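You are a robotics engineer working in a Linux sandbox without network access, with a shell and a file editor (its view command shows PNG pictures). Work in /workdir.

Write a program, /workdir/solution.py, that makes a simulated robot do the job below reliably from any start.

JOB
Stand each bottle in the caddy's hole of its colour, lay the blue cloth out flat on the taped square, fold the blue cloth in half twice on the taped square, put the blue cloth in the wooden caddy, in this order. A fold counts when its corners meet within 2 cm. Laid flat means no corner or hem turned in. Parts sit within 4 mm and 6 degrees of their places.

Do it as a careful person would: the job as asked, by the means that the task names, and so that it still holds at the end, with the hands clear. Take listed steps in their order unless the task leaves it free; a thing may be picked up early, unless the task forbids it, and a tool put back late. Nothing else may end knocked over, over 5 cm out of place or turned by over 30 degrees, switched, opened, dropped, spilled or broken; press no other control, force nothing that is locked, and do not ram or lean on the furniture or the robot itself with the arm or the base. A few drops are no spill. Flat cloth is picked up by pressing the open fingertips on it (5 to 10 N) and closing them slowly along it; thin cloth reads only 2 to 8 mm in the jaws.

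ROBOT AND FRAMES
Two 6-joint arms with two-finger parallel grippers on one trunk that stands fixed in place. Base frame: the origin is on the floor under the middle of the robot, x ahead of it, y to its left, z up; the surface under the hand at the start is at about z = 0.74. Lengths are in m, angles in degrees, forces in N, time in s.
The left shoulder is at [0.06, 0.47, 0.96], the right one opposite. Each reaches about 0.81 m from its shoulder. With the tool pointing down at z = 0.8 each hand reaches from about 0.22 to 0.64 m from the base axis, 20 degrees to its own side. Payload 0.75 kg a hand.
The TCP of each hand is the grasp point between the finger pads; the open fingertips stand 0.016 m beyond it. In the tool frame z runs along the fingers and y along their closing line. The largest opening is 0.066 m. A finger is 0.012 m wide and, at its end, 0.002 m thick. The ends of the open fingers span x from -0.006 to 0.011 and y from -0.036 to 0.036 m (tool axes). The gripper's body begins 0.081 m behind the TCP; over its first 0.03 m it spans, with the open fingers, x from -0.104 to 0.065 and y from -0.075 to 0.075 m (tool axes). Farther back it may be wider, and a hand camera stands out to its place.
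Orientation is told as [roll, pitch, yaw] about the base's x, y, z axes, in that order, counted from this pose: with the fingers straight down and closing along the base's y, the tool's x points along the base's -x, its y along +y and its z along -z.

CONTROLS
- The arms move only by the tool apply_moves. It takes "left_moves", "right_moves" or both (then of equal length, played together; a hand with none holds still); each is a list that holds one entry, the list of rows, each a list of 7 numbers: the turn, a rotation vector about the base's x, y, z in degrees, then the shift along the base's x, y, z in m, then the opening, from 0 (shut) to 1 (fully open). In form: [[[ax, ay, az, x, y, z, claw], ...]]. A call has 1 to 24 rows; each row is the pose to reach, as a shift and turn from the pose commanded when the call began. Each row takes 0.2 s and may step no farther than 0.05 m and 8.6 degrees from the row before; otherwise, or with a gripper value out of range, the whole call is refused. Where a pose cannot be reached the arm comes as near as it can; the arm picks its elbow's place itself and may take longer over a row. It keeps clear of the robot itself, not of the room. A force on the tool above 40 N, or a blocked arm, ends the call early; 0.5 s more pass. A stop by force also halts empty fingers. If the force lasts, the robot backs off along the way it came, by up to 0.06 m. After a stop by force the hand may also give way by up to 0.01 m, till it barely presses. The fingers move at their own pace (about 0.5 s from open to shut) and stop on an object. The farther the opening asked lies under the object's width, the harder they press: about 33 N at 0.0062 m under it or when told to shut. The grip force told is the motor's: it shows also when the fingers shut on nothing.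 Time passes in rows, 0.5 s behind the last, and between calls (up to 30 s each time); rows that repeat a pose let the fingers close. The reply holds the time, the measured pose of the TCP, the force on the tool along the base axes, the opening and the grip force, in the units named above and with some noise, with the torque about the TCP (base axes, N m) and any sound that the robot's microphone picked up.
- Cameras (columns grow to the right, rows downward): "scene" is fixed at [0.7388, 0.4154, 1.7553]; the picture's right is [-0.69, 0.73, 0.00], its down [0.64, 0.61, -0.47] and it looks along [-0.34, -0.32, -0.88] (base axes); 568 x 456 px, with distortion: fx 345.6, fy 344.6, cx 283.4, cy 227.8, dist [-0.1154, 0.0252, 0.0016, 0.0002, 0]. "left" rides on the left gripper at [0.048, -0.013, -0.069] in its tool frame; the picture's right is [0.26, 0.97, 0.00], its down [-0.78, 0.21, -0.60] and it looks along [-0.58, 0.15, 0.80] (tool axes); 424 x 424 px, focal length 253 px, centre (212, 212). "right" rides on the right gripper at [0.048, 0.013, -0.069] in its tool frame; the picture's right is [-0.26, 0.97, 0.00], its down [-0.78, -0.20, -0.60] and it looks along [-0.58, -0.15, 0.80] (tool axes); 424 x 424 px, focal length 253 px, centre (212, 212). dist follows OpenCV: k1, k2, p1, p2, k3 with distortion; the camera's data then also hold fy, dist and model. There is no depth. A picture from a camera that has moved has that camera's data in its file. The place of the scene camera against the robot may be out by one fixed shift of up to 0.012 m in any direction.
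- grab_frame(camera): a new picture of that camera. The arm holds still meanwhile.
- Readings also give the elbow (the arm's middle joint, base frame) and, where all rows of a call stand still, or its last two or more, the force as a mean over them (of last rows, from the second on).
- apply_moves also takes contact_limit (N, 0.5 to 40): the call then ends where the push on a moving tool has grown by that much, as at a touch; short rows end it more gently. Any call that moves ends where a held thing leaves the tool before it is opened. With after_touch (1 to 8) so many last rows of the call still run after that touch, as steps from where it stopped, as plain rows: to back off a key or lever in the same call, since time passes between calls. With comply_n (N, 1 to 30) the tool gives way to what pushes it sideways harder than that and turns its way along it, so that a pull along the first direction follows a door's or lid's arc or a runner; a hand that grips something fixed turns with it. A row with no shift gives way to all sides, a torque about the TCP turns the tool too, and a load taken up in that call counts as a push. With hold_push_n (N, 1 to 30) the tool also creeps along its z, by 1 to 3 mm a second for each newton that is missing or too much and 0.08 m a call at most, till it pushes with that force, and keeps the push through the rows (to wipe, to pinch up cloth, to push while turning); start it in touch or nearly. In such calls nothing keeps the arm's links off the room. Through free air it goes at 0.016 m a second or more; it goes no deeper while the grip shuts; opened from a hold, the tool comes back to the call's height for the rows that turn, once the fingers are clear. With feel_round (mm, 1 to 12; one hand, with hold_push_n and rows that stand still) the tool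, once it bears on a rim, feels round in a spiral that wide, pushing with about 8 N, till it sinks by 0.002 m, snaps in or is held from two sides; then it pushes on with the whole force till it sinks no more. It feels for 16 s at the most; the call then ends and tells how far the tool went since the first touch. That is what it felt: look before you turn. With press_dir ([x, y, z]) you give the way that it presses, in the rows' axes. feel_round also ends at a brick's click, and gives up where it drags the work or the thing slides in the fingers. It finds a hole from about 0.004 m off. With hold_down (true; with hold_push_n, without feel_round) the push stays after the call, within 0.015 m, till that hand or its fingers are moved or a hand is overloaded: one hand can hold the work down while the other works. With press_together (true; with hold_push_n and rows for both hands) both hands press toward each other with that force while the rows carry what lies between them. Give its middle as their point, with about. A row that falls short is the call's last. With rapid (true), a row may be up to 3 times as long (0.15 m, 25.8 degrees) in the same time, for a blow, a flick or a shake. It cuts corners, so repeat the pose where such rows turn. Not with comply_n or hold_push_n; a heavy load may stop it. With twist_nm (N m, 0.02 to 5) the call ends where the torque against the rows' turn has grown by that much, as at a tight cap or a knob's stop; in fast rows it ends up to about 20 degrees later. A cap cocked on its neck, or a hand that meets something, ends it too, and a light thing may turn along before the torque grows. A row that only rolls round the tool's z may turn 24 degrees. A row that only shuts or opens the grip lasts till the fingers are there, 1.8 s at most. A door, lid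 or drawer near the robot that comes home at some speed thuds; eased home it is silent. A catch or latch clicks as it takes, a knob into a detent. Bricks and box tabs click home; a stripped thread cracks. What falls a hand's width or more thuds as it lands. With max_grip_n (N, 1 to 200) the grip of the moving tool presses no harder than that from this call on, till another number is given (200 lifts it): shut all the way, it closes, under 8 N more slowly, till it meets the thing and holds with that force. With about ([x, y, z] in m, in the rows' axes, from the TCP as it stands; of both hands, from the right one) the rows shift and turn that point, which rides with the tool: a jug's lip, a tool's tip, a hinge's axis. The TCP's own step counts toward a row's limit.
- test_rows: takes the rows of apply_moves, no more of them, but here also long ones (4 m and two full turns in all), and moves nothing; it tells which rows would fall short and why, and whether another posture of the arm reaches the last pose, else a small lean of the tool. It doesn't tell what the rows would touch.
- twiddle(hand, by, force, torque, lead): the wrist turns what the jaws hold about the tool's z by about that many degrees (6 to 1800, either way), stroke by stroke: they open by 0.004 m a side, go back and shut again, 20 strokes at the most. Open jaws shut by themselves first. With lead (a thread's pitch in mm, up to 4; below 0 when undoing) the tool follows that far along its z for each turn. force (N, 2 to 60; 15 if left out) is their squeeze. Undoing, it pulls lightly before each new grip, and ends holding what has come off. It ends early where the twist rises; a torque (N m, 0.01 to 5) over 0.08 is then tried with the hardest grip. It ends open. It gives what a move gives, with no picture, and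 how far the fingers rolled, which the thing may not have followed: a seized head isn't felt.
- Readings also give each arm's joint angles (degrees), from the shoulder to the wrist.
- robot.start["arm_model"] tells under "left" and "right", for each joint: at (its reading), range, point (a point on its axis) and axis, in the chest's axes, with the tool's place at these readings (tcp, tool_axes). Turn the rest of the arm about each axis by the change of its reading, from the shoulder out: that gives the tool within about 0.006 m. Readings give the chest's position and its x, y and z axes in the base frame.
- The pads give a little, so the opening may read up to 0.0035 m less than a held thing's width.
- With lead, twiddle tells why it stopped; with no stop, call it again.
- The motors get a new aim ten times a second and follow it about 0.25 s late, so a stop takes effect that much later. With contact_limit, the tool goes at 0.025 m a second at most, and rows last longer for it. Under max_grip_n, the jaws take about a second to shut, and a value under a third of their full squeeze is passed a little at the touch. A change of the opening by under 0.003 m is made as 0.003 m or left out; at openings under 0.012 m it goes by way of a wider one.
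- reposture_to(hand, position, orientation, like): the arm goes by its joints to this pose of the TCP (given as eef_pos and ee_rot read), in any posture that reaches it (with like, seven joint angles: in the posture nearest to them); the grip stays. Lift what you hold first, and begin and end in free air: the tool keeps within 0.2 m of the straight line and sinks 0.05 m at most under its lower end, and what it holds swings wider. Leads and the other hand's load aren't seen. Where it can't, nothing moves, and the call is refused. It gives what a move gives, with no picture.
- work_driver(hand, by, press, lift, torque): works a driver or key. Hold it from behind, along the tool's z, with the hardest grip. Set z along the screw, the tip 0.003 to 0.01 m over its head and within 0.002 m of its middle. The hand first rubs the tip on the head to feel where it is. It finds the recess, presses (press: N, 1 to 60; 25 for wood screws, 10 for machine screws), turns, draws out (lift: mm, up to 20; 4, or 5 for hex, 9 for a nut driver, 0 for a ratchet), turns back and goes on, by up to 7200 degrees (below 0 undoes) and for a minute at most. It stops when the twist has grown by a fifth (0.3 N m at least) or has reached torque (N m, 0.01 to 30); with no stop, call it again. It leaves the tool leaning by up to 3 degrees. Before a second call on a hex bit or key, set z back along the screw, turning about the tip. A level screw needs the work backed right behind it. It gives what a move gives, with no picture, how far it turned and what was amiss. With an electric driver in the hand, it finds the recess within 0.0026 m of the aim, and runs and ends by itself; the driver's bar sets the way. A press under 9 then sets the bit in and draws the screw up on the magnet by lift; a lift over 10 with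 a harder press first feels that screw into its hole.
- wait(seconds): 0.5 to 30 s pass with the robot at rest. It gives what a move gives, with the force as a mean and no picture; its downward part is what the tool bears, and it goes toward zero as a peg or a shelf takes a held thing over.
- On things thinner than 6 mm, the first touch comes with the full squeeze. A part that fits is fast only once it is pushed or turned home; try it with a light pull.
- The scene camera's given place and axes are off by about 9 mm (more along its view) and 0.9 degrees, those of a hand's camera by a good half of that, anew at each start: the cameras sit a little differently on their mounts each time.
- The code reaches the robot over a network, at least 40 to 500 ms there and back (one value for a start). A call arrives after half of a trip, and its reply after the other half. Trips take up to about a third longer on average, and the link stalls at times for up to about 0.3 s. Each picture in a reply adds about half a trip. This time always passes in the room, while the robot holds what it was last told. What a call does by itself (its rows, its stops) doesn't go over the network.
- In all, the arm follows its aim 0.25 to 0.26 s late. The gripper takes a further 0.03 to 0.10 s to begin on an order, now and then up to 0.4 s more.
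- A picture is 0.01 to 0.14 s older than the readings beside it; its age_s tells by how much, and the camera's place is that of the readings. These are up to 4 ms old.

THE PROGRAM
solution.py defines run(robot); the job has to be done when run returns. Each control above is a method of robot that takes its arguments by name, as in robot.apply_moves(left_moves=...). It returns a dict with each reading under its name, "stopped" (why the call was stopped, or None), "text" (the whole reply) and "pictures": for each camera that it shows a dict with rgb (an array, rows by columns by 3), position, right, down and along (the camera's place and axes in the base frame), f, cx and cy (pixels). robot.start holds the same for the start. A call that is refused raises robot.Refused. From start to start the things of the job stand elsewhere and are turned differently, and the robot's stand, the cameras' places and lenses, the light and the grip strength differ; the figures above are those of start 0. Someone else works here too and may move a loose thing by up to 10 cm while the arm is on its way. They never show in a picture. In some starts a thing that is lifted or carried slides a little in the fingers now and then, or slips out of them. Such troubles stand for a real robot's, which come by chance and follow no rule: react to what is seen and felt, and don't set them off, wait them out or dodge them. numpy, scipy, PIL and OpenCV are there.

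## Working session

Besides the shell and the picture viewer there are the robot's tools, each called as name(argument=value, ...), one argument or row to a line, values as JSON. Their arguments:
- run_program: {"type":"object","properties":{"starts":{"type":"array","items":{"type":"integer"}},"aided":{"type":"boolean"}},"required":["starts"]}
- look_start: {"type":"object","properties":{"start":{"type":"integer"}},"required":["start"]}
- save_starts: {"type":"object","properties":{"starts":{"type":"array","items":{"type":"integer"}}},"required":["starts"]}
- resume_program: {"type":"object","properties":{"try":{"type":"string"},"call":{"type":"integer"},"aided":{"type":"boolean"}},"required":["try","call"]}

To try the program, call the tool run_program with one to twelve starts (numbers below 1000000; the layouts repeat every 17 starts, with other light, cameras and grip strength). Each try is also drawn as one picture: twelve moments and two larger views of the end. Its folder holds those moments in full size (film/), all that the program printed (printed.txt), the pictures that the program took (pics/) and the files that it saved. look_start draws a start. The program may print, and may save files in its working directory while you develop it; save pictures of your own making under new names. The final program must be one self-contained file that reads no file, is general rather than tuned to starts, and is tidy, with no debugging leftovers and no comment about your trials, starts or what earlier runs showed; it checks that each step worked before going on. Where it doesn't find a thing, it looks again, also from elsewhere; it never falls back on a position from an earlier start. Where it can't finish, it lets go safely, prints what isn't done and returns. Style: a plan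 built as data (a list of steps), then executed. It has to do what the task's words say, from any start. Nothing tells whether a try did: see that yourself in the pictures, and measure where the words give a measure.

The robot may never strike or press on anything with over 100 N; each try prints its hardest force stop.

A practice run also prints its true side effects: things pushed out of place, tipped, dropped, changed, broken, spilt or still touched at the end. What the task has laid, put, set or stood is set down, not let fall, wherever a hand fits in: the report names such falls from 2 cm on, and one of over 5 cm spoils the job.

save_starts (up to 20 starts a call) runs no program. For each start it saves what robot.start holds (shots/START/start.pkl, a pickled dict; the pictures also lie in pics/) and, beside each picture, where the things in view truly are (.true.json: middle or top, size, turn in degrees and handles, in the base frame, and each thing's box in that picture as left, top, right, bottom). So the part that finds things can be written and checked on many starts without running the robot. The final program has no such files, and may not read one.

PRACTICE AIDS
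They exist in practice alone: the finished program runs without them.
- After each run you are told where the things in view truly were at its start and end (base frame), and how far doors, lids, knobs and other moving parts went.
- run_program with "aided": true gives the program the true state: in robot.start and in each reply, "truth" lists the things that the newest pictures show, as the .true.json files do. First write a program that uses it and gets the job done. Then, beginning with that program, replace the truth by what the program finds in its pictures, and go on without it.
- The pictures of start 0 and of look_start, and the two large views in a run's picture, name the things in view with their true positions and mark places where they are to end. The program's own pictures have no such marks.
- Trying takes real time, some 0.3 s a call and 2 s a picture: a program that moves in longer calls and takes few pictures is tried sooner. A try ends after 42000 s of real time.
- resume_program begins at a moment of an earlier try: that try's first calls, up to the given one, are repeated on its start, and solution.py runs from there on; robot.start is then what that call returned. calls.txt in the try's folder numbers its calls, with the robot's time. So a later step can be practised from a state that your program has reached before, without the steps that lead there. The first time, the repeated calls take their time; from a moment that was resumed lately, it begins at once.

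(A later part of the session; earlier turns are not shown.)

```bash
        places = {hand: self.arms[hand].aim[0] for hand in HANDS}
        empty = {h: to(at(places[h], max(0.14, places[h][2] - TABLE)), claw=1.0) for h in HANDS if h not in holding}
        if empty:
            self.rig.move(leg(rows=2, **{h: to(claw=max(self.arms[h].claw, 0.5)) for h in empty}), leg(0.03, **empty))
        if len(holding) == 1 and (places[holding[0]][2] > TABLE + 0.1 or (np.abs(places[holding[0]][:2]) > SQUARE_HALF).any()):
            self.heap_on_square(holding[0])
        elif holding:
            middle = np.mean([places[h][:2] for h in holding], 0)
            shift = np.clip(middle, -0.08, 0.08) - middle
            self.rig.move(leg(0.03, **{h: to(places[h] + np.r_[shift / 2, 0]) for h in holding}),
                          leg(0.03, **{h: to(at(places[h][:2] + shift, 0.015)) for h in holding}), free=False)
            self.let_go(holding)

    def draw_in(self, carry, length, y, glide, tilt):
        """Lets the hanging cloth down beyond the table's edge and draws it in; the edge smooths its lower corners."""
        self.rig.look("scene", "hang"); say("   hang", cloth_mm(), spread_of())  #dev
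        self.check_holds(HANDS)
        stations = ((-0.03, length - 0.005), (-0.012, length - 0.04), (0.2 * length, 0.45 * length),
                    (0.45 * length, 0.27 * length), (length - 0.008, glide))
        return [carry.leg([TABLE_EDGE + x, y], height, 0, tilt, 0.008 + length / 14) for x, height in stations]

    # Bringing it to the square.

    def middle_pinch(self, heap):
        """A pinch with both fingertips on the cloth, as near its middle as may be."""
        spots = [spot for spot in grid(heap.centre, 0.16, 0.02) if heap.depth(spot) > 0.012]
        for spot in sorted(spots, key=lambda spot: dist(spot, heap.centre)):
            hand = HANDS[int(spot[1] < 0)]
            ways = [along(self.arms[hand].facing(spot) + 90 + turn) for turn in (0, -45, 45)]
            options = [pinch for way in ways for pinch in self.pinches(hand, spot + 0.013 * way, way, 0.046, [1], layers=2)]
            if options:
                return easiest(options)
        raise Trouble("the cloth is out of reach")

    def fetch(self):
        """Takes the cloth by its middle and lays it on the square."""
        pinch = self.middle_pinch(self.find())
        for height in (0.22, 0.14):
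            hand = pinch.hand
            self.rig.move(leg(**{hand: to(at(pinch.place, height), pinch.R, 1.0), OTHER[hand]: resting(OTHER[hand])}), leg(**{hand: to()}))
            heap = Outline([self.rig.look(hand)], pinch.place, 0.22)
            if not heap.found:
                raise Trouble("the cloth is not where it was")
            pinch = self.middle_pinch(heap)
        say("FETCH", pinch.hand, pinch.place)  #dev
        self.rig.move(leg(**{pinch.hand: to(at(pinch.place, HOVER), pinch.R, 1.0)}))
        self.take(pinch)
        self.heap_on_square(pinch.hand)

    # Opening it up.

    def trail(self, hand):
        """Lets the cloth hang from one hand and draws it out across the square; the other hand then looks."""
        other, side = OTHER[hand], SIDE[hand]
        start, end = np.array([-0.18, -0.14 * side]), np.array([0.11, 0.17 * side])
        way = unit(end - start)
        R = tool(heading(way) - 90 * side)
        self.rig.move(leg(**{hand: to(at((self.arms[hand].aim[0][:2] + start) / 2, 0.25)), other: resting(other)}),
                      leg(**{hand: to(at(start, HANG), R)}), leg(rows=3, **{hand: to()}),
                      leg(0.035, **{hand: to(at(end - 0.11 * way, 0.04))}), leg(0.03, **{hand: to(at(end, 0.02))}))
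        self.check_holds([hand])
        self.rig.move(leg(**{other: overlooking(other)}), leg(**{other: to()}))
        outline = Outline([self.rig.look(other)])
        SPY.log[-1]["tag"] = "trail"  #dev
        return outline

    def tip_pinches(self, hand, vertex):
        """The pinches at a pointed place, each with how little it is liked."""
        return [(pinch.awkwardness + abs(turn) / 25 + 1.5 * (pinch.sense != SIDE[hand]), pinch) for turn in (0, -25, 25)
                for pinch in self.pinches(hand, vertex.place, along(heading(vertex.outward) + turn), TUNE["tip_bite"], vertex=vertex)]

    def first_hold(self, outline):
        options = [(min(vertex.unlike_corner, 6.0) + cost / 2 + self.chance.random(), pinch)
                   for vertex in sorted(outline.vertices, key=lambda v: v.unlike_corner)[:5]
                   for hand in HANDS for cost, pinch in self.tip_pinches(hand, vertex)]
        return min(options, key=lambda option: option[0], default=(0, None))[1]

    def second_hold(self, holder, outline):
        """Where the free hand takes the trailing cloth, and how long the trail is."""
        p, R = holder.pose()
        length = np.linalg.norm(outline.points - p[:2], axis=1).max() if outline.found else 0.0
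        options = []
        for vertex in outline.vertices:
            span, flaw = dist(vertex.place, p[:2]), min(vertex.unlike_corner, 4.0) / 2
            dislike = flaw + 60 * (length - span)
            if length > 0.29:
                dislike = min(dislike + 1.5, 2 * flaw + 60 * max(0.0, span - 0.265) + 100 * max(0.0, 0.21 - span))
            if dislike < 6:
                options += [(dislike + cost / 3, pinch) for cost, pinch in self.tip_pinches(OTHER[holder.name], vertex)
                            if cdist(pinch.shape, hand_shape(p, R)).min() > 0.035]
        if not options:
            raise Trouble("the trailing cloth shows no tip to take")
        return min(options, key=lambda option: option[0])[1], length

    def open_up(self, held):
        """Passes the cloth from hand to hand by its lowest tip till both hold it far apart, and lays it out."""
        say("OPEN UP", held.hand, np.round(held.edge, 3), round(held.vertex.unlike_corner, 1))  #dev
        self.rig.move(leg(**{OTHER[held.hand]: resting(OTHER[held.hand])}))
        self.approach(held)
        self.take(held)
        for passes in range(4):
            second, length = self.second_hold(held.arm, self.trail(held.hand))
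            report_hold(held); say("TRAIL", round(length, 3), (np.round(second.edge, 3), round(dist(second.edge, held.arm.pose()[0][:2]), 3), round(second.vertex.angle), round(second.vertex.unlike_corner, 1)))  #dev
            self.approach(second)
            self.take(second)
            if length > 0.24 or passes == 3:
                break
            self.let_go([held.hand])
            held = second
        carry = self.hang_taut(dict.fromkeys(HANDS, tool(0)), 0.36)
        self.rig.move(*self.draw_in(carry, 0.25, 0.0, 0.04, 0), carry.leg([0.1, 0], 0.02, 0), free=False)
        self.let_go(HANDS)

    def hang_taut(self, axes, widest):
        """Lets the cloth hang between both hands beyond the table's edge, and draws them apart till it is taut."""
        rig, arms = self.rig, self.arms
        left, right = (arms[h].pose()[0][:2] for h in HANDS)
        width, turn, goal = dist(left, right) - 0.01, wrap(heading(left - right) - 90), np.array([TABLE_EDGE - 0.025, 0.0])

        def pair(middle, height, share=1.0):
            goals = {}
            for h in HANDS:
                p = at(middle + SIDE[h] * width / 2 * along(90 + (1 - share) * turn), height)
                spin = arms[h].yaw_of(at(goal), axes[h]) - arms[h].yaw_of(*arms[h].aim)
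                goals[h] = to(p, between((*arms[h].aim, 0, 0), (p, axes[h], 0, 0), [share], spin)[0][1])
            return goals

        rig.move(leg(0.03, **pair((left + right) / 2, 0.14, 0.0)), leg(**pair((left + right) / 4 + 0.3 * goal, 0.24, 0.5)),
                 leg(**pair(0.6 * goal, 0.3)), leg(**pair(goal, 0.29)))
        while width < widest:
            self.check_holds(HANDS)
            width += 0.012
            rig.move(leg(rows=2, **pair(goal, 0.29)), free=False)
            reached = dist(*(arms[h].pose()[0] for h in HANDS))
            say("   stretch", round(width, 3), round(reached, 3), [arms[h].force.tolist() for h in HANDS], [arms[h].opening for h in HANDS])  #dev
            if reached < width - 0.009:
                return Carry(arms.values(), 0, reached - 0.001 - width)
        return Carry(arms.values(), 0)

    def hem_pinches(self, left, right, outward, bite):
        """The best two pinches for the hem between two corners, with how little they are liked; or None."""
        options = []
        for hand, corner, other in (("left", left, right), ("right", right, left)):
            inward = unit(other.place - corner.place)
            sense = 1 if wrap(heading(outward) - heading(inward)) > 0 else -1
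            options.append(self.pinches(hand, corner.place + INSET * inward, outward, bite, [sense], vertex=corner))
        pairs = [(sum(abs(pinch.lean - 16) / 30 for pinch in pair), pair) for pair in product(*options)
                 if cdist(pair[0].shape, pair[1].shape).min() > 0.045]
        return min(pairs, key=lambda option: option[0], default=None)

    def best_hem(self, outline):
        """The two pinches for the likeliest hem that the hands can take, or None."""
        options, bite = [], self.chance.choice(TUNE["bites"])
        for doubt, first, second in sorted(outline.hems(), key=lambda hem: hem[0])[:6]:
            outward = along(heading(second.place - first.place) - 90)
            best = self.hem_pinches(*sorted((first, second), key=lambda vertex: -vertex.place[1]), outward, bite)
            say("  hem", round(doubt, 1), np.round(first.place, 3), np.round(second.place, 3), best and (round(best[0], 1), [p.lean for p in best[1]]))  #dev
            if best:
                options.append((doubt + best[0] / 2 + (1 + self.spreads) * self.chance.random(), best[1]))
        return min(options, key=lambda option: option[0], default=(0, None))[1]

    def spread(self, pair):
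        """Takes the cloth by the ends of one hem and lays it out."""
        landing = self.chance.choice(list(TUNE["landings"]))
        say("SPREAD", landing, "bite", pair[0].bite, "sense", pair[0].sense, [np.round(p.edge, 3) for p in pair])  #dev
        self.approach(*pair)
        self.take(*pair)
        carry = self.hang_taut({p.hand: tool(-90 * SIDE[p.hand], max(p.lean, 8)) for p in pair}, 0.245)
        end = CLOTH.mean() / 2 - pair[0].bite - 0.015
        tilt, glide, last = {"A": (0, 0.02, 0.005), "B": (25, 0.045, 0.035), "C": (25, 0.04, 0.01)}[landing]
        self.rig.move(*self.draw_in(carry, 0.25, 0.0, glide, tilt), carry.leg([end - 0.008, 0], glide, 0, tilt, 0.02),
                      carry.leg([end, 0], last, 0, tilt, 0.012), free=False)
        [self.rig.look(h, "laid") for h in HANDS]  #dev
        self.release(HANDS, along(0), 0.03) if landing == "A" else self.let_go(HANDS)

    def is_flat(self):
        outline, slack = self.outline(), 0.007 + 0.001 * min(self.near_misses, 4)
        flat = outline.found and outline.is_spread(slack) and outline.gaps.max() < 0.005 + slack and outline.is_on_square()
        if flat:
            self.flat_sides = outline.sides
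        return flat

    def flatten(self):
        """Does the next thing toward a cloth that lies flat on the square."""
        outline = self.outline()
        if outline.area < HEAP_AREA or np.abs(outline.centre).max() > SQUARE_HALF.min():
            return self.fetch()
        self.near_misses += outline.is_spread(0.015)
        pair = (self.spreads < 4 or outline.is_spread(0.015)) and outline.area > 0.42 * CLOTH.prod() and self.best_hem(outline)
        self.spreads = self.spreads + 1 if pair else 0
        if pair:
            return self.spread(pair)
        held = self.first_hold(outline)
        return self.open_up(held) if held else self.fetch()

    # Folding: the line of the fold is pinched up and lifted, so that the two halves hang together.

    def fold_once(self):
        say("FOLD 1", TUNE["fold"])  #dev
        outline = self.outline()
        near_right, far_right, far_left, near_left = outline.box
        left, right = (near_left + far_left) / 2, (near_right + far_right) / 2
        across = unit(left - right)
        leans = {"P": (0, 24), "Q": (16, 16)}[TUNE["fold"]]
        pair = (RidgePinch(self.arms["left"], left, across, heading(-across), leans[0], 1),
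                RidgePinch(self.arms["right"], right, -across, heading(across), leans[1], 1))
        self.approach(*pair)
        self.take(*pair)
        length, ahead = (outline.sides[0] - RIDGE) / 2, outline.sides[0] / 4 - RIDGE / 2 + 0.004
        if TUNE["fold"] == "P":
            carry, way = Carry(self.arms.values(), heading(across) + 90, 0.004), 120
            end = np.array([-0.015, 0.02]) + ahead * along(way)
            self.rig.move(*carry.hoist(length + 0.025, end - 0.16 * along(way), way))
            self.rig.look("scene", "hang"); say("   hang", cloth_mm(), spread_of())  #dev
            self.check_holds(HANDS)
            stations = ((0.16, length + 0.012, 0), (0.07, length - 0.016, 0), (0.05, 0.68 * length, 6), (0.018, 0.3 * length, 16), (0, 0.008, 20))
            self.rig.move(*(carry.leg(end - back * along(way), height, way, tilt, 0.016) for back, height, tilt in stations), free=False)
        else:
            carry, way = Carry(self.arms.values(), heading(across) - 90, 0.004), -TUNE["theta"]
            centre = np.array([-0.166 + 0.064 * np.cos(np.radians(way)) - 0.137 * np.sin(np.radians(way)), -0.022])
            end, on = centre + ahead * along(way), np.array([TABLE_EDGE + length, -0.025])
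            self.rig.move(*carry.hoist(0.14, np.array([TABLE_EDGE - 0.033, on[1]]), 0, 25))
            self.rig.move(*self.draw_in(carry, length, on[1], 0.02, 25),
                          *(carry.leg(on + s * (end - on), 0.02, s * way, 25, 0.018) for s in (0.3, 0.6, 0.94)),
                          carry.leg(end, 0.008, way, 25, 0.008), free=False)
        self.let_go(HANDS)

    def is_folded(self, parts):
        outline = self.outline()
        return (outline.found and (np.abs(np.sort(outline.sides) - np.sort(self.flat_sides / parts)) < 0.025).all()
                and outline.area > 0.8 * outline.sides.prod())

    def is_halved(self):
        return self.is_folded([2, 1])

    def fold_twice(self):
        outline = self.outline()
        middles = (outline.box + np.roll(outline.box, 1, 0)) / 2
        ends = middles[::2] if dist(*middles[::2]) < dist(*middles[1::2]) else middles[1::2]
        left, right = sorted(ends, key=lambda end: end @ [1, -1])
        across = unit(left - right)
        force = (7.0, 10.0, 5.0)[self.thin_ridges % 3]
        say("FOLD 2", np.round(left, 3), np.round(right, 3), round(heading(-across)), force)  #dev
        pair = (RidgePinch(self.arms["left"], left, across, heading(-across), TUNE["leans"][0], 2),
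                RidgePinch(self.arms["right"], right, -across, heading(-across), TUNE["leans"][1], 2))
        self.approach(*pair)
        self.thin_ridges += 1
        self.take(*pair, least={"right" if TUNE["fold"] == "P" else "left": DOUBLE * (TUNE["insist"] and self.thin_ridges < 4)}, force=force)
        self.thin_ridges = 0
        length, carry = (outline.sides.max() - RIDGE) / 2, Carry(self.arms.values(), heading(across) - 90, 0.004)
        self.rig.move(*carry.hoist(length + 0.03, np.array([TABLE_EDGE - 0.033, 0.0]), 0, 25))
        self.rig.move(*self.draw_in(carry, length, 0.0, 0.022, 25), carry.leg([-0.006, 0], 0.022, 0, 25, 0.018),
                      carry.leg([0, 0], 0.011, 0, 25, 0.008), free=False)
        self.let_go(HANDS)

    def is_quartered(self):
        return self.is_folded([2, 2])

    # Putting it away.

    def stow(self):
        """Takes the folded cloth by its last fold and draws it over the caddy's rim into the tray."""
        say("STOW")  #dev
        outline, caddy = self.outline(), self.bottles.caddy
        near_right, far_right, far_left, near_left = outline.box
        edge, outward = (far_left + far_right) / 2, unit(far_right - near_right)
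        pinch = easiest(self.pinches("right", edge, outward, TUNE["stow_bite"], [-1], layers=4))
        self.rig.move(leg(left=resting("left")))
        self.approach(pinch)
        self.take(pinch)
        length, way = outline.sides[0] - pinch.bite / 2, caddy.yaw - 90
        carry = Carry([pinch.arm], heading(outward))

        def station(advance, height, tilt, step=0.016):
            return carry.leg(caddy.tray + advance * along(way), height, way, tilt, step)

        carry.middle = carry.middle - 0.2 * length * outward
        self.rig.move(*carry.hoist(length + 0.03, caddy.tray - 0.16 * along(way), way), station(-0.15, length + 0.008, 0))
        self.rig.look("scene", "hang"); self.rig.look("right", "hangr"); say("   hang", cloth_mm(), spread_of())  #dev
        self.check_holds(["right"])
        self.rig.move(station(-0.1, length + 0.006, 5), station(-0.045, 0.75 * length, 15), station(0.01, 0.042, 25),
                      station(length / 2 - 0.016, 0.032, 25), station(length / 2 - 0.008, CADDY_FLOOR + 0.012, 25, 0.008), free=False)
        self.let_go(["right"])

    def is_stowed(self):
        if self.seen_at == self.rig.moves and self.is_quartered() and self.outline().is_on_square():
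            return False
        caddy = self.bottles.caddy
        self.rig.move(leg(right=to(at(caddy.tray, 0.2), tool(caddy.yaw), 1.0)), leg(rows=2, right=to()))
        outline = Outline([self.rig.look("right")], caddy.tray, 0.2, CADDY_FLOOR + 4 * LAYER)
        SPY.log[-1]["tag"] = "end"; say("END", cloth_mm(), spread_of(), outline.found and (np.round(outline.sides, 3), np.round(outline.gaps, 3)))  #dev
        return outline.area > HEAP_AREA and caddy.in_tray(outline.points, 0.004).all()
E
cat mock.py build.py; cat m2_see_bottles.py
```

```text
"""dry run of solution.py on a kinematic stand-in with drawn pictures: catches exceptions, refused rows and unreachable poses"""
import sys,pickle,os,inspect
import numpy as np, cv2
os.chdir('/workdir/tmp')
g={}; exec(compile(open('/workdir/solution.py').read(),'solution.py','exec'),g)
from scipy.spatial.transform import Rotation as Ro
start=pickle.load(open('/workdir/runs/006_start0/calls.pkl','rb'))['start']
arms={h:g['Arm'](h,start,g['Calibration']()) for h in g['HANDS']}
O=np.array([0.432,0]); at=g['at']; CIRC=g['COMPASS']
COL=dict(white=(200,200,200),violet=(90,40,130),teal=(20,140,140),black=(30,30,30))
s=0.1345
SHAPES=dict(heap=[(.12,.25),(.22,.24),(.25,.36),(.13,.38)],mid=[(-.06,-.05),(.05,-.07),(.09,.06),(-.03,.08)],kite=[(.11,.17),(-.1,.0),(-.125,-.08),(-.04,-.1)],
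  fold=[(.1,.156),(-.125,.016),(.015,-.21),(.1,-.156)],skew=[(-.15,-.12),(.11,-.16),(.15,.1),(-.11,.14)],flat=[(-s-.01,-s),(s-.01,-s),(s-.01,s),(-s-.01,s)],half=[(-s-.01,-s),(-.01,-s),(-.01,s),(-s-.01,s)],quarter=[(-s-.01,-s),(-.01,-s),(-.01,0),(-s-.01,0)],
  curl=[(-s-.01,-s+.025),(-s+.015,-s),(s-.01,-s),(s-.01,s),(-s-.01,s)],tray=[(-.02,-.415),(.11,-.415),(.11,-.285),(-.02,-.285)])
class Mock:
    class Refused(Exception): pass
    def __init__(s):
        s.start=start; s.t=0; s.cmd={h:a.told for h,a in arms.items()}; s.claw={h:1 for h in arms}; s.k=0; s.held=None; s.shape='heap'; s.low=dict.fromkeys(arms,0); s.f=dict.fromkeys(arms,0)
        s.b={x['name'].split()[0]:np.r_[np.array(x['centre'][:2])-O,0] for x in start['truth'] if 'bottle' in x['name']}
    def tips(s,h): p,R=arms[h].forward(arms[h].q)[:2]; return p+R@g['TIP']-[*O,0.74]
    def reply(s,text=''):
        r=dict(t=round(s.t,1),stopped=None,text=text)
        for h,a in arms.items():
            p,R=a.forward(a.q)[:2]
            r.update({h+'_eef_pos':p,h+'_ee_rot':Ro.from_matrix(R@g['POINTING_DOWN']).as_euler('xyz',degrees=True),h+'_joint angles':np.insert(a.q,2,0),h+'_opening':max(0.033 if s.held and h=='right' else 0.002,s.claw[h]*0.066),h+'_force':[0,0,s.f[h]],h+'_grip_force':0})
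        return r
    def apply_moves(s,**k):
        text=''; stack=[f.function for f in inspect.stack(0)]
        for h,a in arms.items():
            if h+'_moves' not in k: continue
            rows=np.array(k[h+'_moves'][0]); assert len(rows)<=24; p0,R0=s.cmd[h]; p1,R1=p0,R0; n=len(rows)
            for row in rows:
                p,R=p0+row[3:6],g['exp_rot'](np.radians(row[:3]))@R0
                f=3 if k.get('rapid') else 1
                assert g['dist'](p,p1)<=0.05*f and g['turn_between'](R,R1)<=8.6*f; p1,R1=p,R
                last=a.q; q,m=a.inverse(p,R,a.q+g['SAG']+g['FRICTION']*np.sign(0)); q=q-g['SAG']; FR=np.array([.2,1.0,.55,.15,.3,.25]); a.q=np.clip(a.q,q-FR,q+FR)
                if m>0.003: text=f'{h} out of reach {p} {q.round()}'
                if np.abs(a.q-last).max()>30*f: text=f'{h} jump {last.round()} {q.round()}'
                z=s.tips(h)[2]; s.f[h]=0
                if z<0:
                    pp,RR=a.forward(a.q)[:2]; a.q=a.inverse(pp-[0,0,z],RR,a.q)[0]; s.f[h]=3-400*z
                if h=='right':
                    t=s.tips(h)
                    if s.held and row[6]>0.6: s.b[s.held][2]=0.005; s.held=None
                    if s.held: s.b[s.held]=t-[0,0,0.046]
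                    elif row[6]<0.3: s.held=next((c for c,b in s.b.items() if np.hypot(*(b-t)[:2])<0.01 and t[2]<0.07),None)
            s.cmd[h]=p,R; s.claw[h]=row[6]
        if 'trail' in stack: s.shape='kite'
        if 'stroke' in stack: s.shape='flat'
        if 'release' in stack:
            for fn,shape in (('fetch','mid'),('open_up','fold'),('spread','curl'),('fold_once','half'),('fold_twice','quarter'),('stow','tray')):
                if fn in stack: s.shape=shape
        s.t+=0.2*n+0.7; return s.reply(text)
    def wait(s,seconds): s.t+=seconds; return s.reply()
    def grab_frame(s,camera):
        s.k+=1; s.t+=0.4; pic=dict(start['pictures'][camera])
        if camera!='scene':
            a=arms[camera]; p,R=a.forward(a.q)[:2]; Rc=R@a.mount[1]
            pic.update(position=p+R@a.mount[0],right=Rc[:,0],down=Rc[:,1],along=Rc[:,2])
        v=g['View'](pic); H,W=v.rgb.shape[:2]; P=v.hit(np.stack(np.meshgrid(np.arange(W*1.),np.arange(H*1.)),-1))
        im=np.full((H,W,3),120,np.uint8); x,y=np.abs(P[...,0]-0.432),np.abs(P[...,1])
        im[(x<.17)&(y<.19)&((x>.15)|(y>.17))]=(220,215,170)
        def fill(pts,col):
            pts=np.array(pts,float).reshape(-1,3)+[*O,0]
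            if ((pts-v.p)@v.R[:,2]).min()>0.01: cv2.fillConvexPoly(im,cv2.convexHull((np.clip(v.project(pts),-3000,3000)*16).astype(np.int32)),col,cv2.LINE_AA,4)
        Q=v.hit(np.stack(np.meshgrid(np.arange(W*1.),np.arange(H*1.)),-1),0.032); im[(np.abs(Q[...,0]-0.447)<.118)&(np.abs(Q[...,1]+.35)<.118)]=(200,160,100)
        for k,c in enumerate(('black','teal','violet','white')): fill(at([-0.0675,-0.35+(k-1.5)*0.0557]+0.0235*CIRC,0.032),COL[c]); fill(at([-0.0675,-0.35+(k-1.5)*0.0557]+0.019*CIRC,0.032),(70,60,50))
        m=np.zeros((H,W),np.uint8); sh=np.array(SHAPES[s.shape])+O; ins=np.ones((H,W),bool)
        for a_,b_ in zip(sh,np.roll(sh,-1,0)): ins&=((b_-a_)[0]*(P[...,1]-a_[1])-(b_-a_)[1]*(P[...,0]-a_[0]))>0
        im[ins]=(45,80,125)
        for c,b in sorted(s.b.items(),key=lambda e:-np.linalg.norm(e[1][:2]+O-v.p[:2])):
            fill([at(b[:2]+0.017*CIRC,z) for z in (b[2] if not (0.002<b[2]<0.032 and abs(b[0]+0.0675)<0.004) else 0.032,b[2]+0.066)],COL[c]); fill([at(b[:2]+0.0105*CIRC,b[2]+z) for z in (0.077,0.089)],(245,245,245)); fill([at(b[:2]+r*CIRC,b[2]+z) for r,z in ((0.004,0.09),(0.002,0.108))],(205,205,205))
        pic['rgb']=im
        return dict(pictures={camera:pic},truth=start['truth'],text='')
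g['run'](Mock())
import sys,glob,os,shutil
os.chdir('/workdir/dev')
parts=sorted(glob.glob('m[0-9]_*.py'))
if sys.argv[1:] and sys.argv[1]!='final': parts+=['devlog.py']+sys.argv[1:]
src='\n\n'.join(open(p).read().rstrip('\n')+'\n' for p in parts)
if sys.argv[1:]==['final']: src=''.join(l for l in src.splitlines(True) if not l.rstrip().endswith('#dev'))
compile(src,'solution.py','exec')
open('../solution.py','w').write(src); print(parts,len(src.split('\n')),'lines')
# ---------------------------------------------------------------- seeing the bottles and the caddy

COLOURS = ("white", "violet", "teal", "black")
BOTTLE_RADIUS, SHOULDER = 0.017, 0.066
CAP_TOP, BOTTLE_HEIGHT = 0.089, 0.108
# Body, cap and nozzle: height and radius at both ends; how many points mark the lower end, a side, the upper end.
BOTTLE_PARTS = (((0.0015, BOTTLE_RADIUS), (SHOULDER, BOTTLE_RADIUS), 9, 5, 8),
                ((0.0772, 0.0106), (CAP_TOP, 0.0106), 7, 2, 7),
                ((0.091, 0.0041), (BOTTLE_HEIGHT, 0.0019), 0, 3, 2))
RIM, CADDY_FLOOR = 0.032, 0.005
RING_RADIUS, HOLE_PITCH = 0.0235, 0.0557
CADDY_OFFSET, CADDY_HALF = 0.0825, 0.118
TRAY_OFFSET, TRAY_HALF = 0.1105, np.array([0.0845, 0.113])
COMPASS = np.array([along(angle) for angle in range(0, 360, 15)])


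def grid(centre, reach, step):
    run = np.arange(-reach, reach + step / 2, step)
    return np.asarray(centre, float)[:2] + np.stack(np.meshgrid(run, run, indexing="ij"), -1).reshape(-1, 2)


def peaks(places, scores, least, apart):
    """The best scoring places, no two of them nearer than apart."""
    found, scores = [], scores.copy()
    while scores.max() > least and len(found) < 12:
        found.append(places[scores.argmax()])
        scores[np.linalg.norm(places - found[-1], axis=1) < apart] = -9
    return found


def climb(score, place, steps):
    """The place near by that scores best, and its score."""
    for step in steps:
        places = grid(place, 3 * step, step)
        scores = score(places)
        place = places[scores.argmax()]
    return place, scores.max()


def colour_misfits(shade):
    """How unlike each of COLOURS a shade is, given as its logarithm against white."""
    red, green, blue = shade
    tint = np.array([(red + blue) / 2 - green, blue - red])
    light = np.mean(shade)
    return np.array([np.hypot(*tint) + max(0.0, -0.45 - light),
                     2 * max(0.0, 0.25 - tint[0]) + max(0.0, 0.05 - tint[1]),
                     2 * max(0.0, tint[0] + 0.15) + max(0.0, 0.3 - tint[1]),
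                     np.hypot(*tint) + max(0.0, light + 1.0)])


def drum_outline(view, places, radius, low, high):
    """Points on the outline of upright drums as the camera sees them, and their outward directions."""
    away = unit(places - view.p[:2])[:, None]
    ways = COMPASS[:, :1] * away + COMPASS[:, 1:] * away[..., ::-1] * [-1, 1]
    top = ((places[:, None] - view.p[:2]) * ways).sum(-1) + radius > 0
    shares = np.linspace(0.1, 0.9, 4)
    ways = np.concatenate([ways, np.repeat(ways[:, [6, 18]], len(shares), 1)], 1)
    heights = np.concatenate([top, np.broadcast_to(np.tile(shares, 2), (len(places), 2 * len(shares)))], 1)
    points = at(places[:, None] + radius * ways)
    points[..., 2] += low + (high - low) * heights
    return points, np.concatenate([ways, 0 * ways[..., :1]], -1)


def edge_strength(view, points, ways, gap, full):
    """Summed over the seen points: the contrast across an outline, 1 where it reaches full; and their number."""
    image = np.dstack([view.log, view.clear])
    inner, outer = view.sample(image, points - gap * ways), view.sample(image, points + gap * ways)
    seen = np.minimum(inner[..., 3], outer[..., 3]) > 0.99
    return (np.tanh(np.abs(inner - outer)[..., :3].max(-1) / full) * seen).sum(-1), seen.sum(-1)


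def bottle_score(views, places, floor=0.0, gap=0.002, full=0.25):
    """From 0 to 1: how well the views show a bottle standing at each of the places."""
    edges, counted, bright, caps = 0, 0, 0, 0
    for view in views:
        points, ways = drum_outline(view, places, BOTTLE_RADIUS, floor if floor < 0.001 else RIM, floor + SHOULDER)
        strength, seen = edge_strength(view, points, ways, gap, full)
        edges, counted = edges + strength, counted + seen
        cap = view.sample(np.dstack([view.log.min(2), view.clear]), at(places[:, None] + 0.007 * COMPASS[::3], floor + CAP_TOP))
        seen = cap[..., 1] > 0.99
        bright = bright + (np.clip((cap[..., 0] - view.grey.min()) / 0.25, -1, 1) * seen).sum(-1)
        caps = caps + seen.sum(-1)
    return (edges / (counted + 6) + bright / (caps + 1)) / 2


def silhouette(view, feet, axes):
    """Points on the outlines of bottles in any pose as the camera sees them, and their outward directions."""
    rise = ((view.p - feet) * axes).sum(-1, keepdims=True)
    toward = view.p - feet - rise * axes
    far = np.linalg.norm(toward, axis=-1, keepdims=True) + 1e-9
    angles, profile = [], []
    for low, high, below, sides, above in BOTTLE_PARTS:
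        slope = (high[1] - low[1]) / (high[0] - low[0])
        edge = np.arccos(np.clip((low[1] + slope * (rise - low[0])) / far, -1, 1))
        angles += [edge * np.linspace(-0.9, 0.9, below), edge * np.repeat([-1, 1], sides),
                   np.pi + (np.pi - edge) * np.linspace(-0.9, 0.9, above)]
        shares = np.r_[np.zeros(below), np.tile(np.linspace(0.15, 0.85, sides), 2), np.ones(above)]
        profile.append(low + shares[:, None] * np.subtract(high, low))
    angles, profile = np.hstack(angles)[..., None], np.vstack(profile)
    ways = np.cos(angles) * (toward / far)[:, None] + np.sin(angles) * np.cross(axes, toward / far)[:, None]
    return feet[:, None] + profile[:, :1] * axes[:, None] + profile[:, 1:] * ways, ways


def outline_score(views, feet, axes, gap=1.5, full=0.25):
    """From 0 to 1: how well the views show the outlines of bottles in those poses. gap is in pixels."""
    total, counted = 0, 0
    for view in views:
        points, ways = silhouette(view, feet, axes)
        pixels = view.project(points)
        across = gap * unit(view.project(points + 0.0005 * ways) - pixels)
        contrast = np.abs(read_pixels(view.log, pixels + across) - read_pixels(view.log, pixels - across)).max(-1)
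        seen = read_pixels(view.clear, pixels - 3 * across) > 0.99
        total, counted = total + (np.tanh(contrast / full) * seen).sum(-1), counted + seen.sum(-1)
    return total / (counted + 8)


def fit_bottle(views, foot, axis, shifts, tilts, tries=1500):
    """The pose (foot, axis) near the given one that fits the views best, and its score.

    shifts and tilts: the directions in which it is in doubt, each as long as that doubt.
    """
    chance = np.random.default_rng(0)
    modes = np.array([[*shift, 0, 0, 0] for shift in shifts] + [[0, 0, 0, *tilt] for tilt in tilts])
    mean, spread = np.zeros(len(modes)), np.eye(len(modes))
    for gap, full in ((5, 0.3), (4, 0.3), (3, 0.3), (2, 0.4), (1.5, 0.5), (1, 0.5), (1, 0.5), (1, 0.5)):
        draws = chance.multivariate_normal(mean, spread, tries)
        axes = unit(axis + draws @ modes[:, 3:])
        feet = foot + draws @ modes[:, :3] + (axis - axes) * BOTTLE_HEIGHT * 0.42
        best = np.argsort(0.004 * (draws ** 2).sum(1) - outline_score(views, feet, axes, gap, full))[:tries // 25]
        mean, spread = draws[best].mean(0), 1.3 * np.cov(draws[best].T) + 0.02 * spread
    foot, axis = feet[best[:1]], axes[best[:1]]
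    return foot[0], axis[0], float(outline_score(views, foot, axis)[0])


def bottle_near(view, place, others):
    """Where a close view best shows a standing bottle near a place, the other bottles aside."""
    places = grid(place, 0.044, 0.004)
    for other in others:
        places = places[np.linalg.norm(places - other, axis=1) > 1.6 * BOTTLE_RADIUS]
    scores = outline_score([view], at(places), np.tile(UP, (len(places), 1)), 4, 0.3)
    fits = [fit_bottle([view], at(peak), UP, np.eye(3)[:2] * 0.003, [], 200)
            for peak in peaks(places, scores, 0.8 * scores.max(), 0.012)[:5]]
    return max(fits, key=lambda fit: fit[2], default=(at(place), UP, 0.0))


def shows_cap(view, place, floor):
    """Whether the view shows a white cap there, shaded round its nozzle as no bare surface is."""
    image = np.dstack([view.log, view.clear])
    top = view.sample(image, at(place + np.linspace(0.001, 0.0085, 5)[:, None, None] * COMPASS, floor + CAP_TOP))
    top = top[top[..., 3] > 0.99, :3]
    if len(top) < 60:
        return False
    red, green, blue = np.median(top, 0) - view.grey
    shading = np.ptp(np.percentile(top.mean(1), [3, 97]))
    return np.median(top[:, 2]) > np.log(235) or (blue > 0.05 and (red + green) / 2 - blue < 0.1 and shading > 0.07)


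def bottle_shade(views, place, floor=0.0):
    """The colour of a bottle's body against that of its white cap."""
    shades = []
    for view in views:
        image = np.dstack([view.log, view.clear])
        cap = view.sample(image, at(place + 0.007 * COMPASS, floor + CAP_TOP))
        facing = COMPASS[COMPASS @ unit(view.p[:2] - place) > 0.3]
        body = view.sample(image, at(place + 0.015 * facing, floor + SHOULDER + 0.001))
        cap, body = cap[cap[:, 3] > 0.99], body[body[:, 3] > 0.99]
        if len(cap) > 8 and len(body) > 4 and shows_cap(view, place, floor):
            shades.append(np.median(body, 0)[:3] - np.median(cap, 0)[:3])
    return np.median(shades, 0) if shades else None


def find_bottles(views, centre, reach, colours, caddy):
    """Colour: place, for the bottles of those colours that stand on the table near the centre."""
    places = grid(centre, reach, 0.004)
    places = places[(places[:, 0] > -SQUARE_HALF[0] - 0.05) & ~caddy.covers(places, 0.008)]
    rough = np.concatenate([bottle_score(views, part, 0.0, 0.004) for part in np.array_split(places, 1 + len(places) // 2000)])
    rated = []
    for place in peaks(places, rough, 0.5, 0.025):
        place, _ = climb(lambda near: bottle_score(views, near, 0.0, 0.0012, 0.6), place, (0.0015, 0.0004))
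        score, shade = bottle_score(views, place[None])[0], bottle_shade(views, place)
        if shade is not None:
            misfits = colour_misfits(shade)
            rated.append((score - misfits.min() / 2, COLOURS[misfits.argmin()], place))
    say("  rated", [(round(float(s), 2), c, np.round(p, 3).tolist()) for s, c, p in sorted(rated, key=lambda e: -e[0])[:6]])  #dev
    found = {}
    for score, colour, place in sorted(rated, key=lambda entry: -entry[0]):
        if score > 0.62 and colour not in found and all(dist(place, other) > 0.03 for other in found.values()):
            found[colour] = place
    return {colour: place for colour, place in found.items() if colour in colours}


def stands_in_hole(views, caddy, colour):
    """Whether the views show the bottle of that colour down in its hole."""
    place, score = climb(lambda near: bottle_score(views, near, CADDY_FLOOR), caddy.hole(colour), (0.0012,))
    shade = bottle_shade(views, place, CADDY_FLOOR)
    if score > 0.45: say("  in hole", colour, round(float(score), 2), shade is not None and colour_misfits(shade).round(2))  #dev
    return score > 0.65 and shade is not None and COLOURS[colour_misfits(shade).argmin()] == colour


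def ring_score(views, places, gap=0.002, full=0.2):
    """From 0 to 1: how well the views show a ring with bare wood around it at each of the places."""
    total, counted = 0, 0
    for view in views:
        image = np.dstack([view.log[..., 0] - view.log[..., 2], view.clear])
        inner, outer = (view.sample(image, at(places[..., None, :] + (RING_RADIUS + s) * COMPASS, RIM)) for s in (-gap, gap))
        seen = np.minimum(inner[..., 1], outer[..., 1]) > 0.99
        total = total + (np.tanh((outer[..., 0] - inner[..., 0]) / full) * seen).sum(-1)
        counted = counted + seen.sum(-1)
    return total / (counted + 4)


class Caddy:
    """The caddy by the middle of its row of holes, the heading from there to its tray, and the holes' colours."""

    def __init__(self, middle, yaw, colours=None):
        self.middle, self.yaw, self.colours = middle, yaw, colours
        self.row = (np.arange(4)[:, None] - 1.5) * HOLE_PITCH * along(yaw + 90)
        self.holes = middle + self.row
        self.tray = middle + TRAY_OFFSET * along(yaw)

    def hole(self, colour):
        return self.holes[self.colours.index(colour)]

    def local(self, places):
        """Places told from the middle of the row of holes, along and across the caddy."""
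        return (places - self.middle) @ np.array([along(self.yaw), along(self.yaw + 90)]).T

    def covers(self, places, margin=0.0):
        return (np.abs(self.local(places) - [CADDY_OFFSET, 0]) < CADDY_HALF + margin).all(-1)

    def in_tray(self, places, margin=0.0):
        return (np.abs(self.local(places) - [TRAY_OFFSET, 0]) < TRAY_HALF + margin).all(-1)

    def woodenness(self, views):
        """How much more of the caddy's ground plan looks like wood than of the table around it."""
        places = grid(self.middle + CADDY_OFFSET * along(self.yaw), CADDY_HALF + 0.04, 0.01)
        inside, wood, seen = self.covers(places), 0, 0
        for view in views:
            shades = view.sample(np.dstack([view.log - view.grey, view.clear]), at(places, RIM))
            seen = seen + (shades[:, 3] > 0.99)
            wood = wood + (shades[:, 3] > 0.99) * (shades[:, 0] - shades[:, 2] > 0.25)
        return wood[inside].sum() / (seen[inside].sum() + 1) - wood[~inside].sum() / (seen[~inside].sum() + 1)

    def score(self, views, middles=None, gap=0.002, full=0.2):
        middles = self.middle[None] if middles is None else middles
        return np.sort(ring_score(views, middles[:, None] + self.row, gap, full), 1)[:, 1:].mean(1)

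    def refined(self, views, steps=(0.0012, 0.0003), turns=(-0.6, -0.3, 0, 0.3, 0.6)):
        fits = []
        for yaw in self.yaw + np.array(turns):
            turned = Caddy(self.middle, yaw)
            fits.append((*climb(lambda near: turned.score(views, near, 0.001, 0.6), self.middle, steps), yaw))
        middle, _, yaw = max(fits, key=lambda fit: fit[1])
        return Caddy(middle, yaw, self.colours)

    def read_colours(self, views):
        shades = np.zeros((4, 3))
        for k, hole in enumerate(self.holes):
            ring = np.concatenate([view.sample(np.dstack([view.log - view.grey - 0.3, view.clear]),
                                               at(hole + (RING_RADIUS - 0.0025) * COMPASS, RIM)) for view in views])
            if (ring[:, 3] > 0.99).any():
                shades[k] = np.median(ring[ring[:, 3] > 0.99, :3], 0)
        misfits = np.array([colour_misfits(shade) for shade in shades])
        self.colours = [COLOURS[k] for k in linear_sum_assignment(misfits)[1]]


def find_caddy(views, centre, reach):
    """The caddy, if the views show its rings near the centre."""
    places = grid(centre, reach, 0.003)
    rough = np.concatenate([ring_score(views, part, 0.003) for part in np.array_split(places, 1 + len(places) // 4000)])
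    rings = [climb(lambda near: ring_score(views, near), ring, (0.001,))[0] for ring in peaks(places, rough, 0.35, 0.03)]
    guesses = []
    for first, second in permutations(rings, 2):
        steps = round(dist(first, second) / HOLE_PITCH)
        if 1 <= steps <= 3 and abs(dist(first, second) - steps * HOLE_PITCH) < 0.005:
            guesses += [Caddy(first + (1.5 - k) * HOLE_PITCH * unit(second - first), heading(second - first) - 90)
                        for k in range(4 - steps)]

    caddy = max(guesses, key=lambda guess: guess.score(views)[0] + 2 * guess.woodenness(views), default=None)
    if caddy is None or caddy.score(views)[0] < 0.35 or caddy.woodenness(views) < 0.5:
        return None
    caddy = caddy.refined(views, turns=np.arange(-1.5, 1.6, 0.5)).refined(views, (0.0003,))
    caddy.read_colours(views)
    return caddy
```

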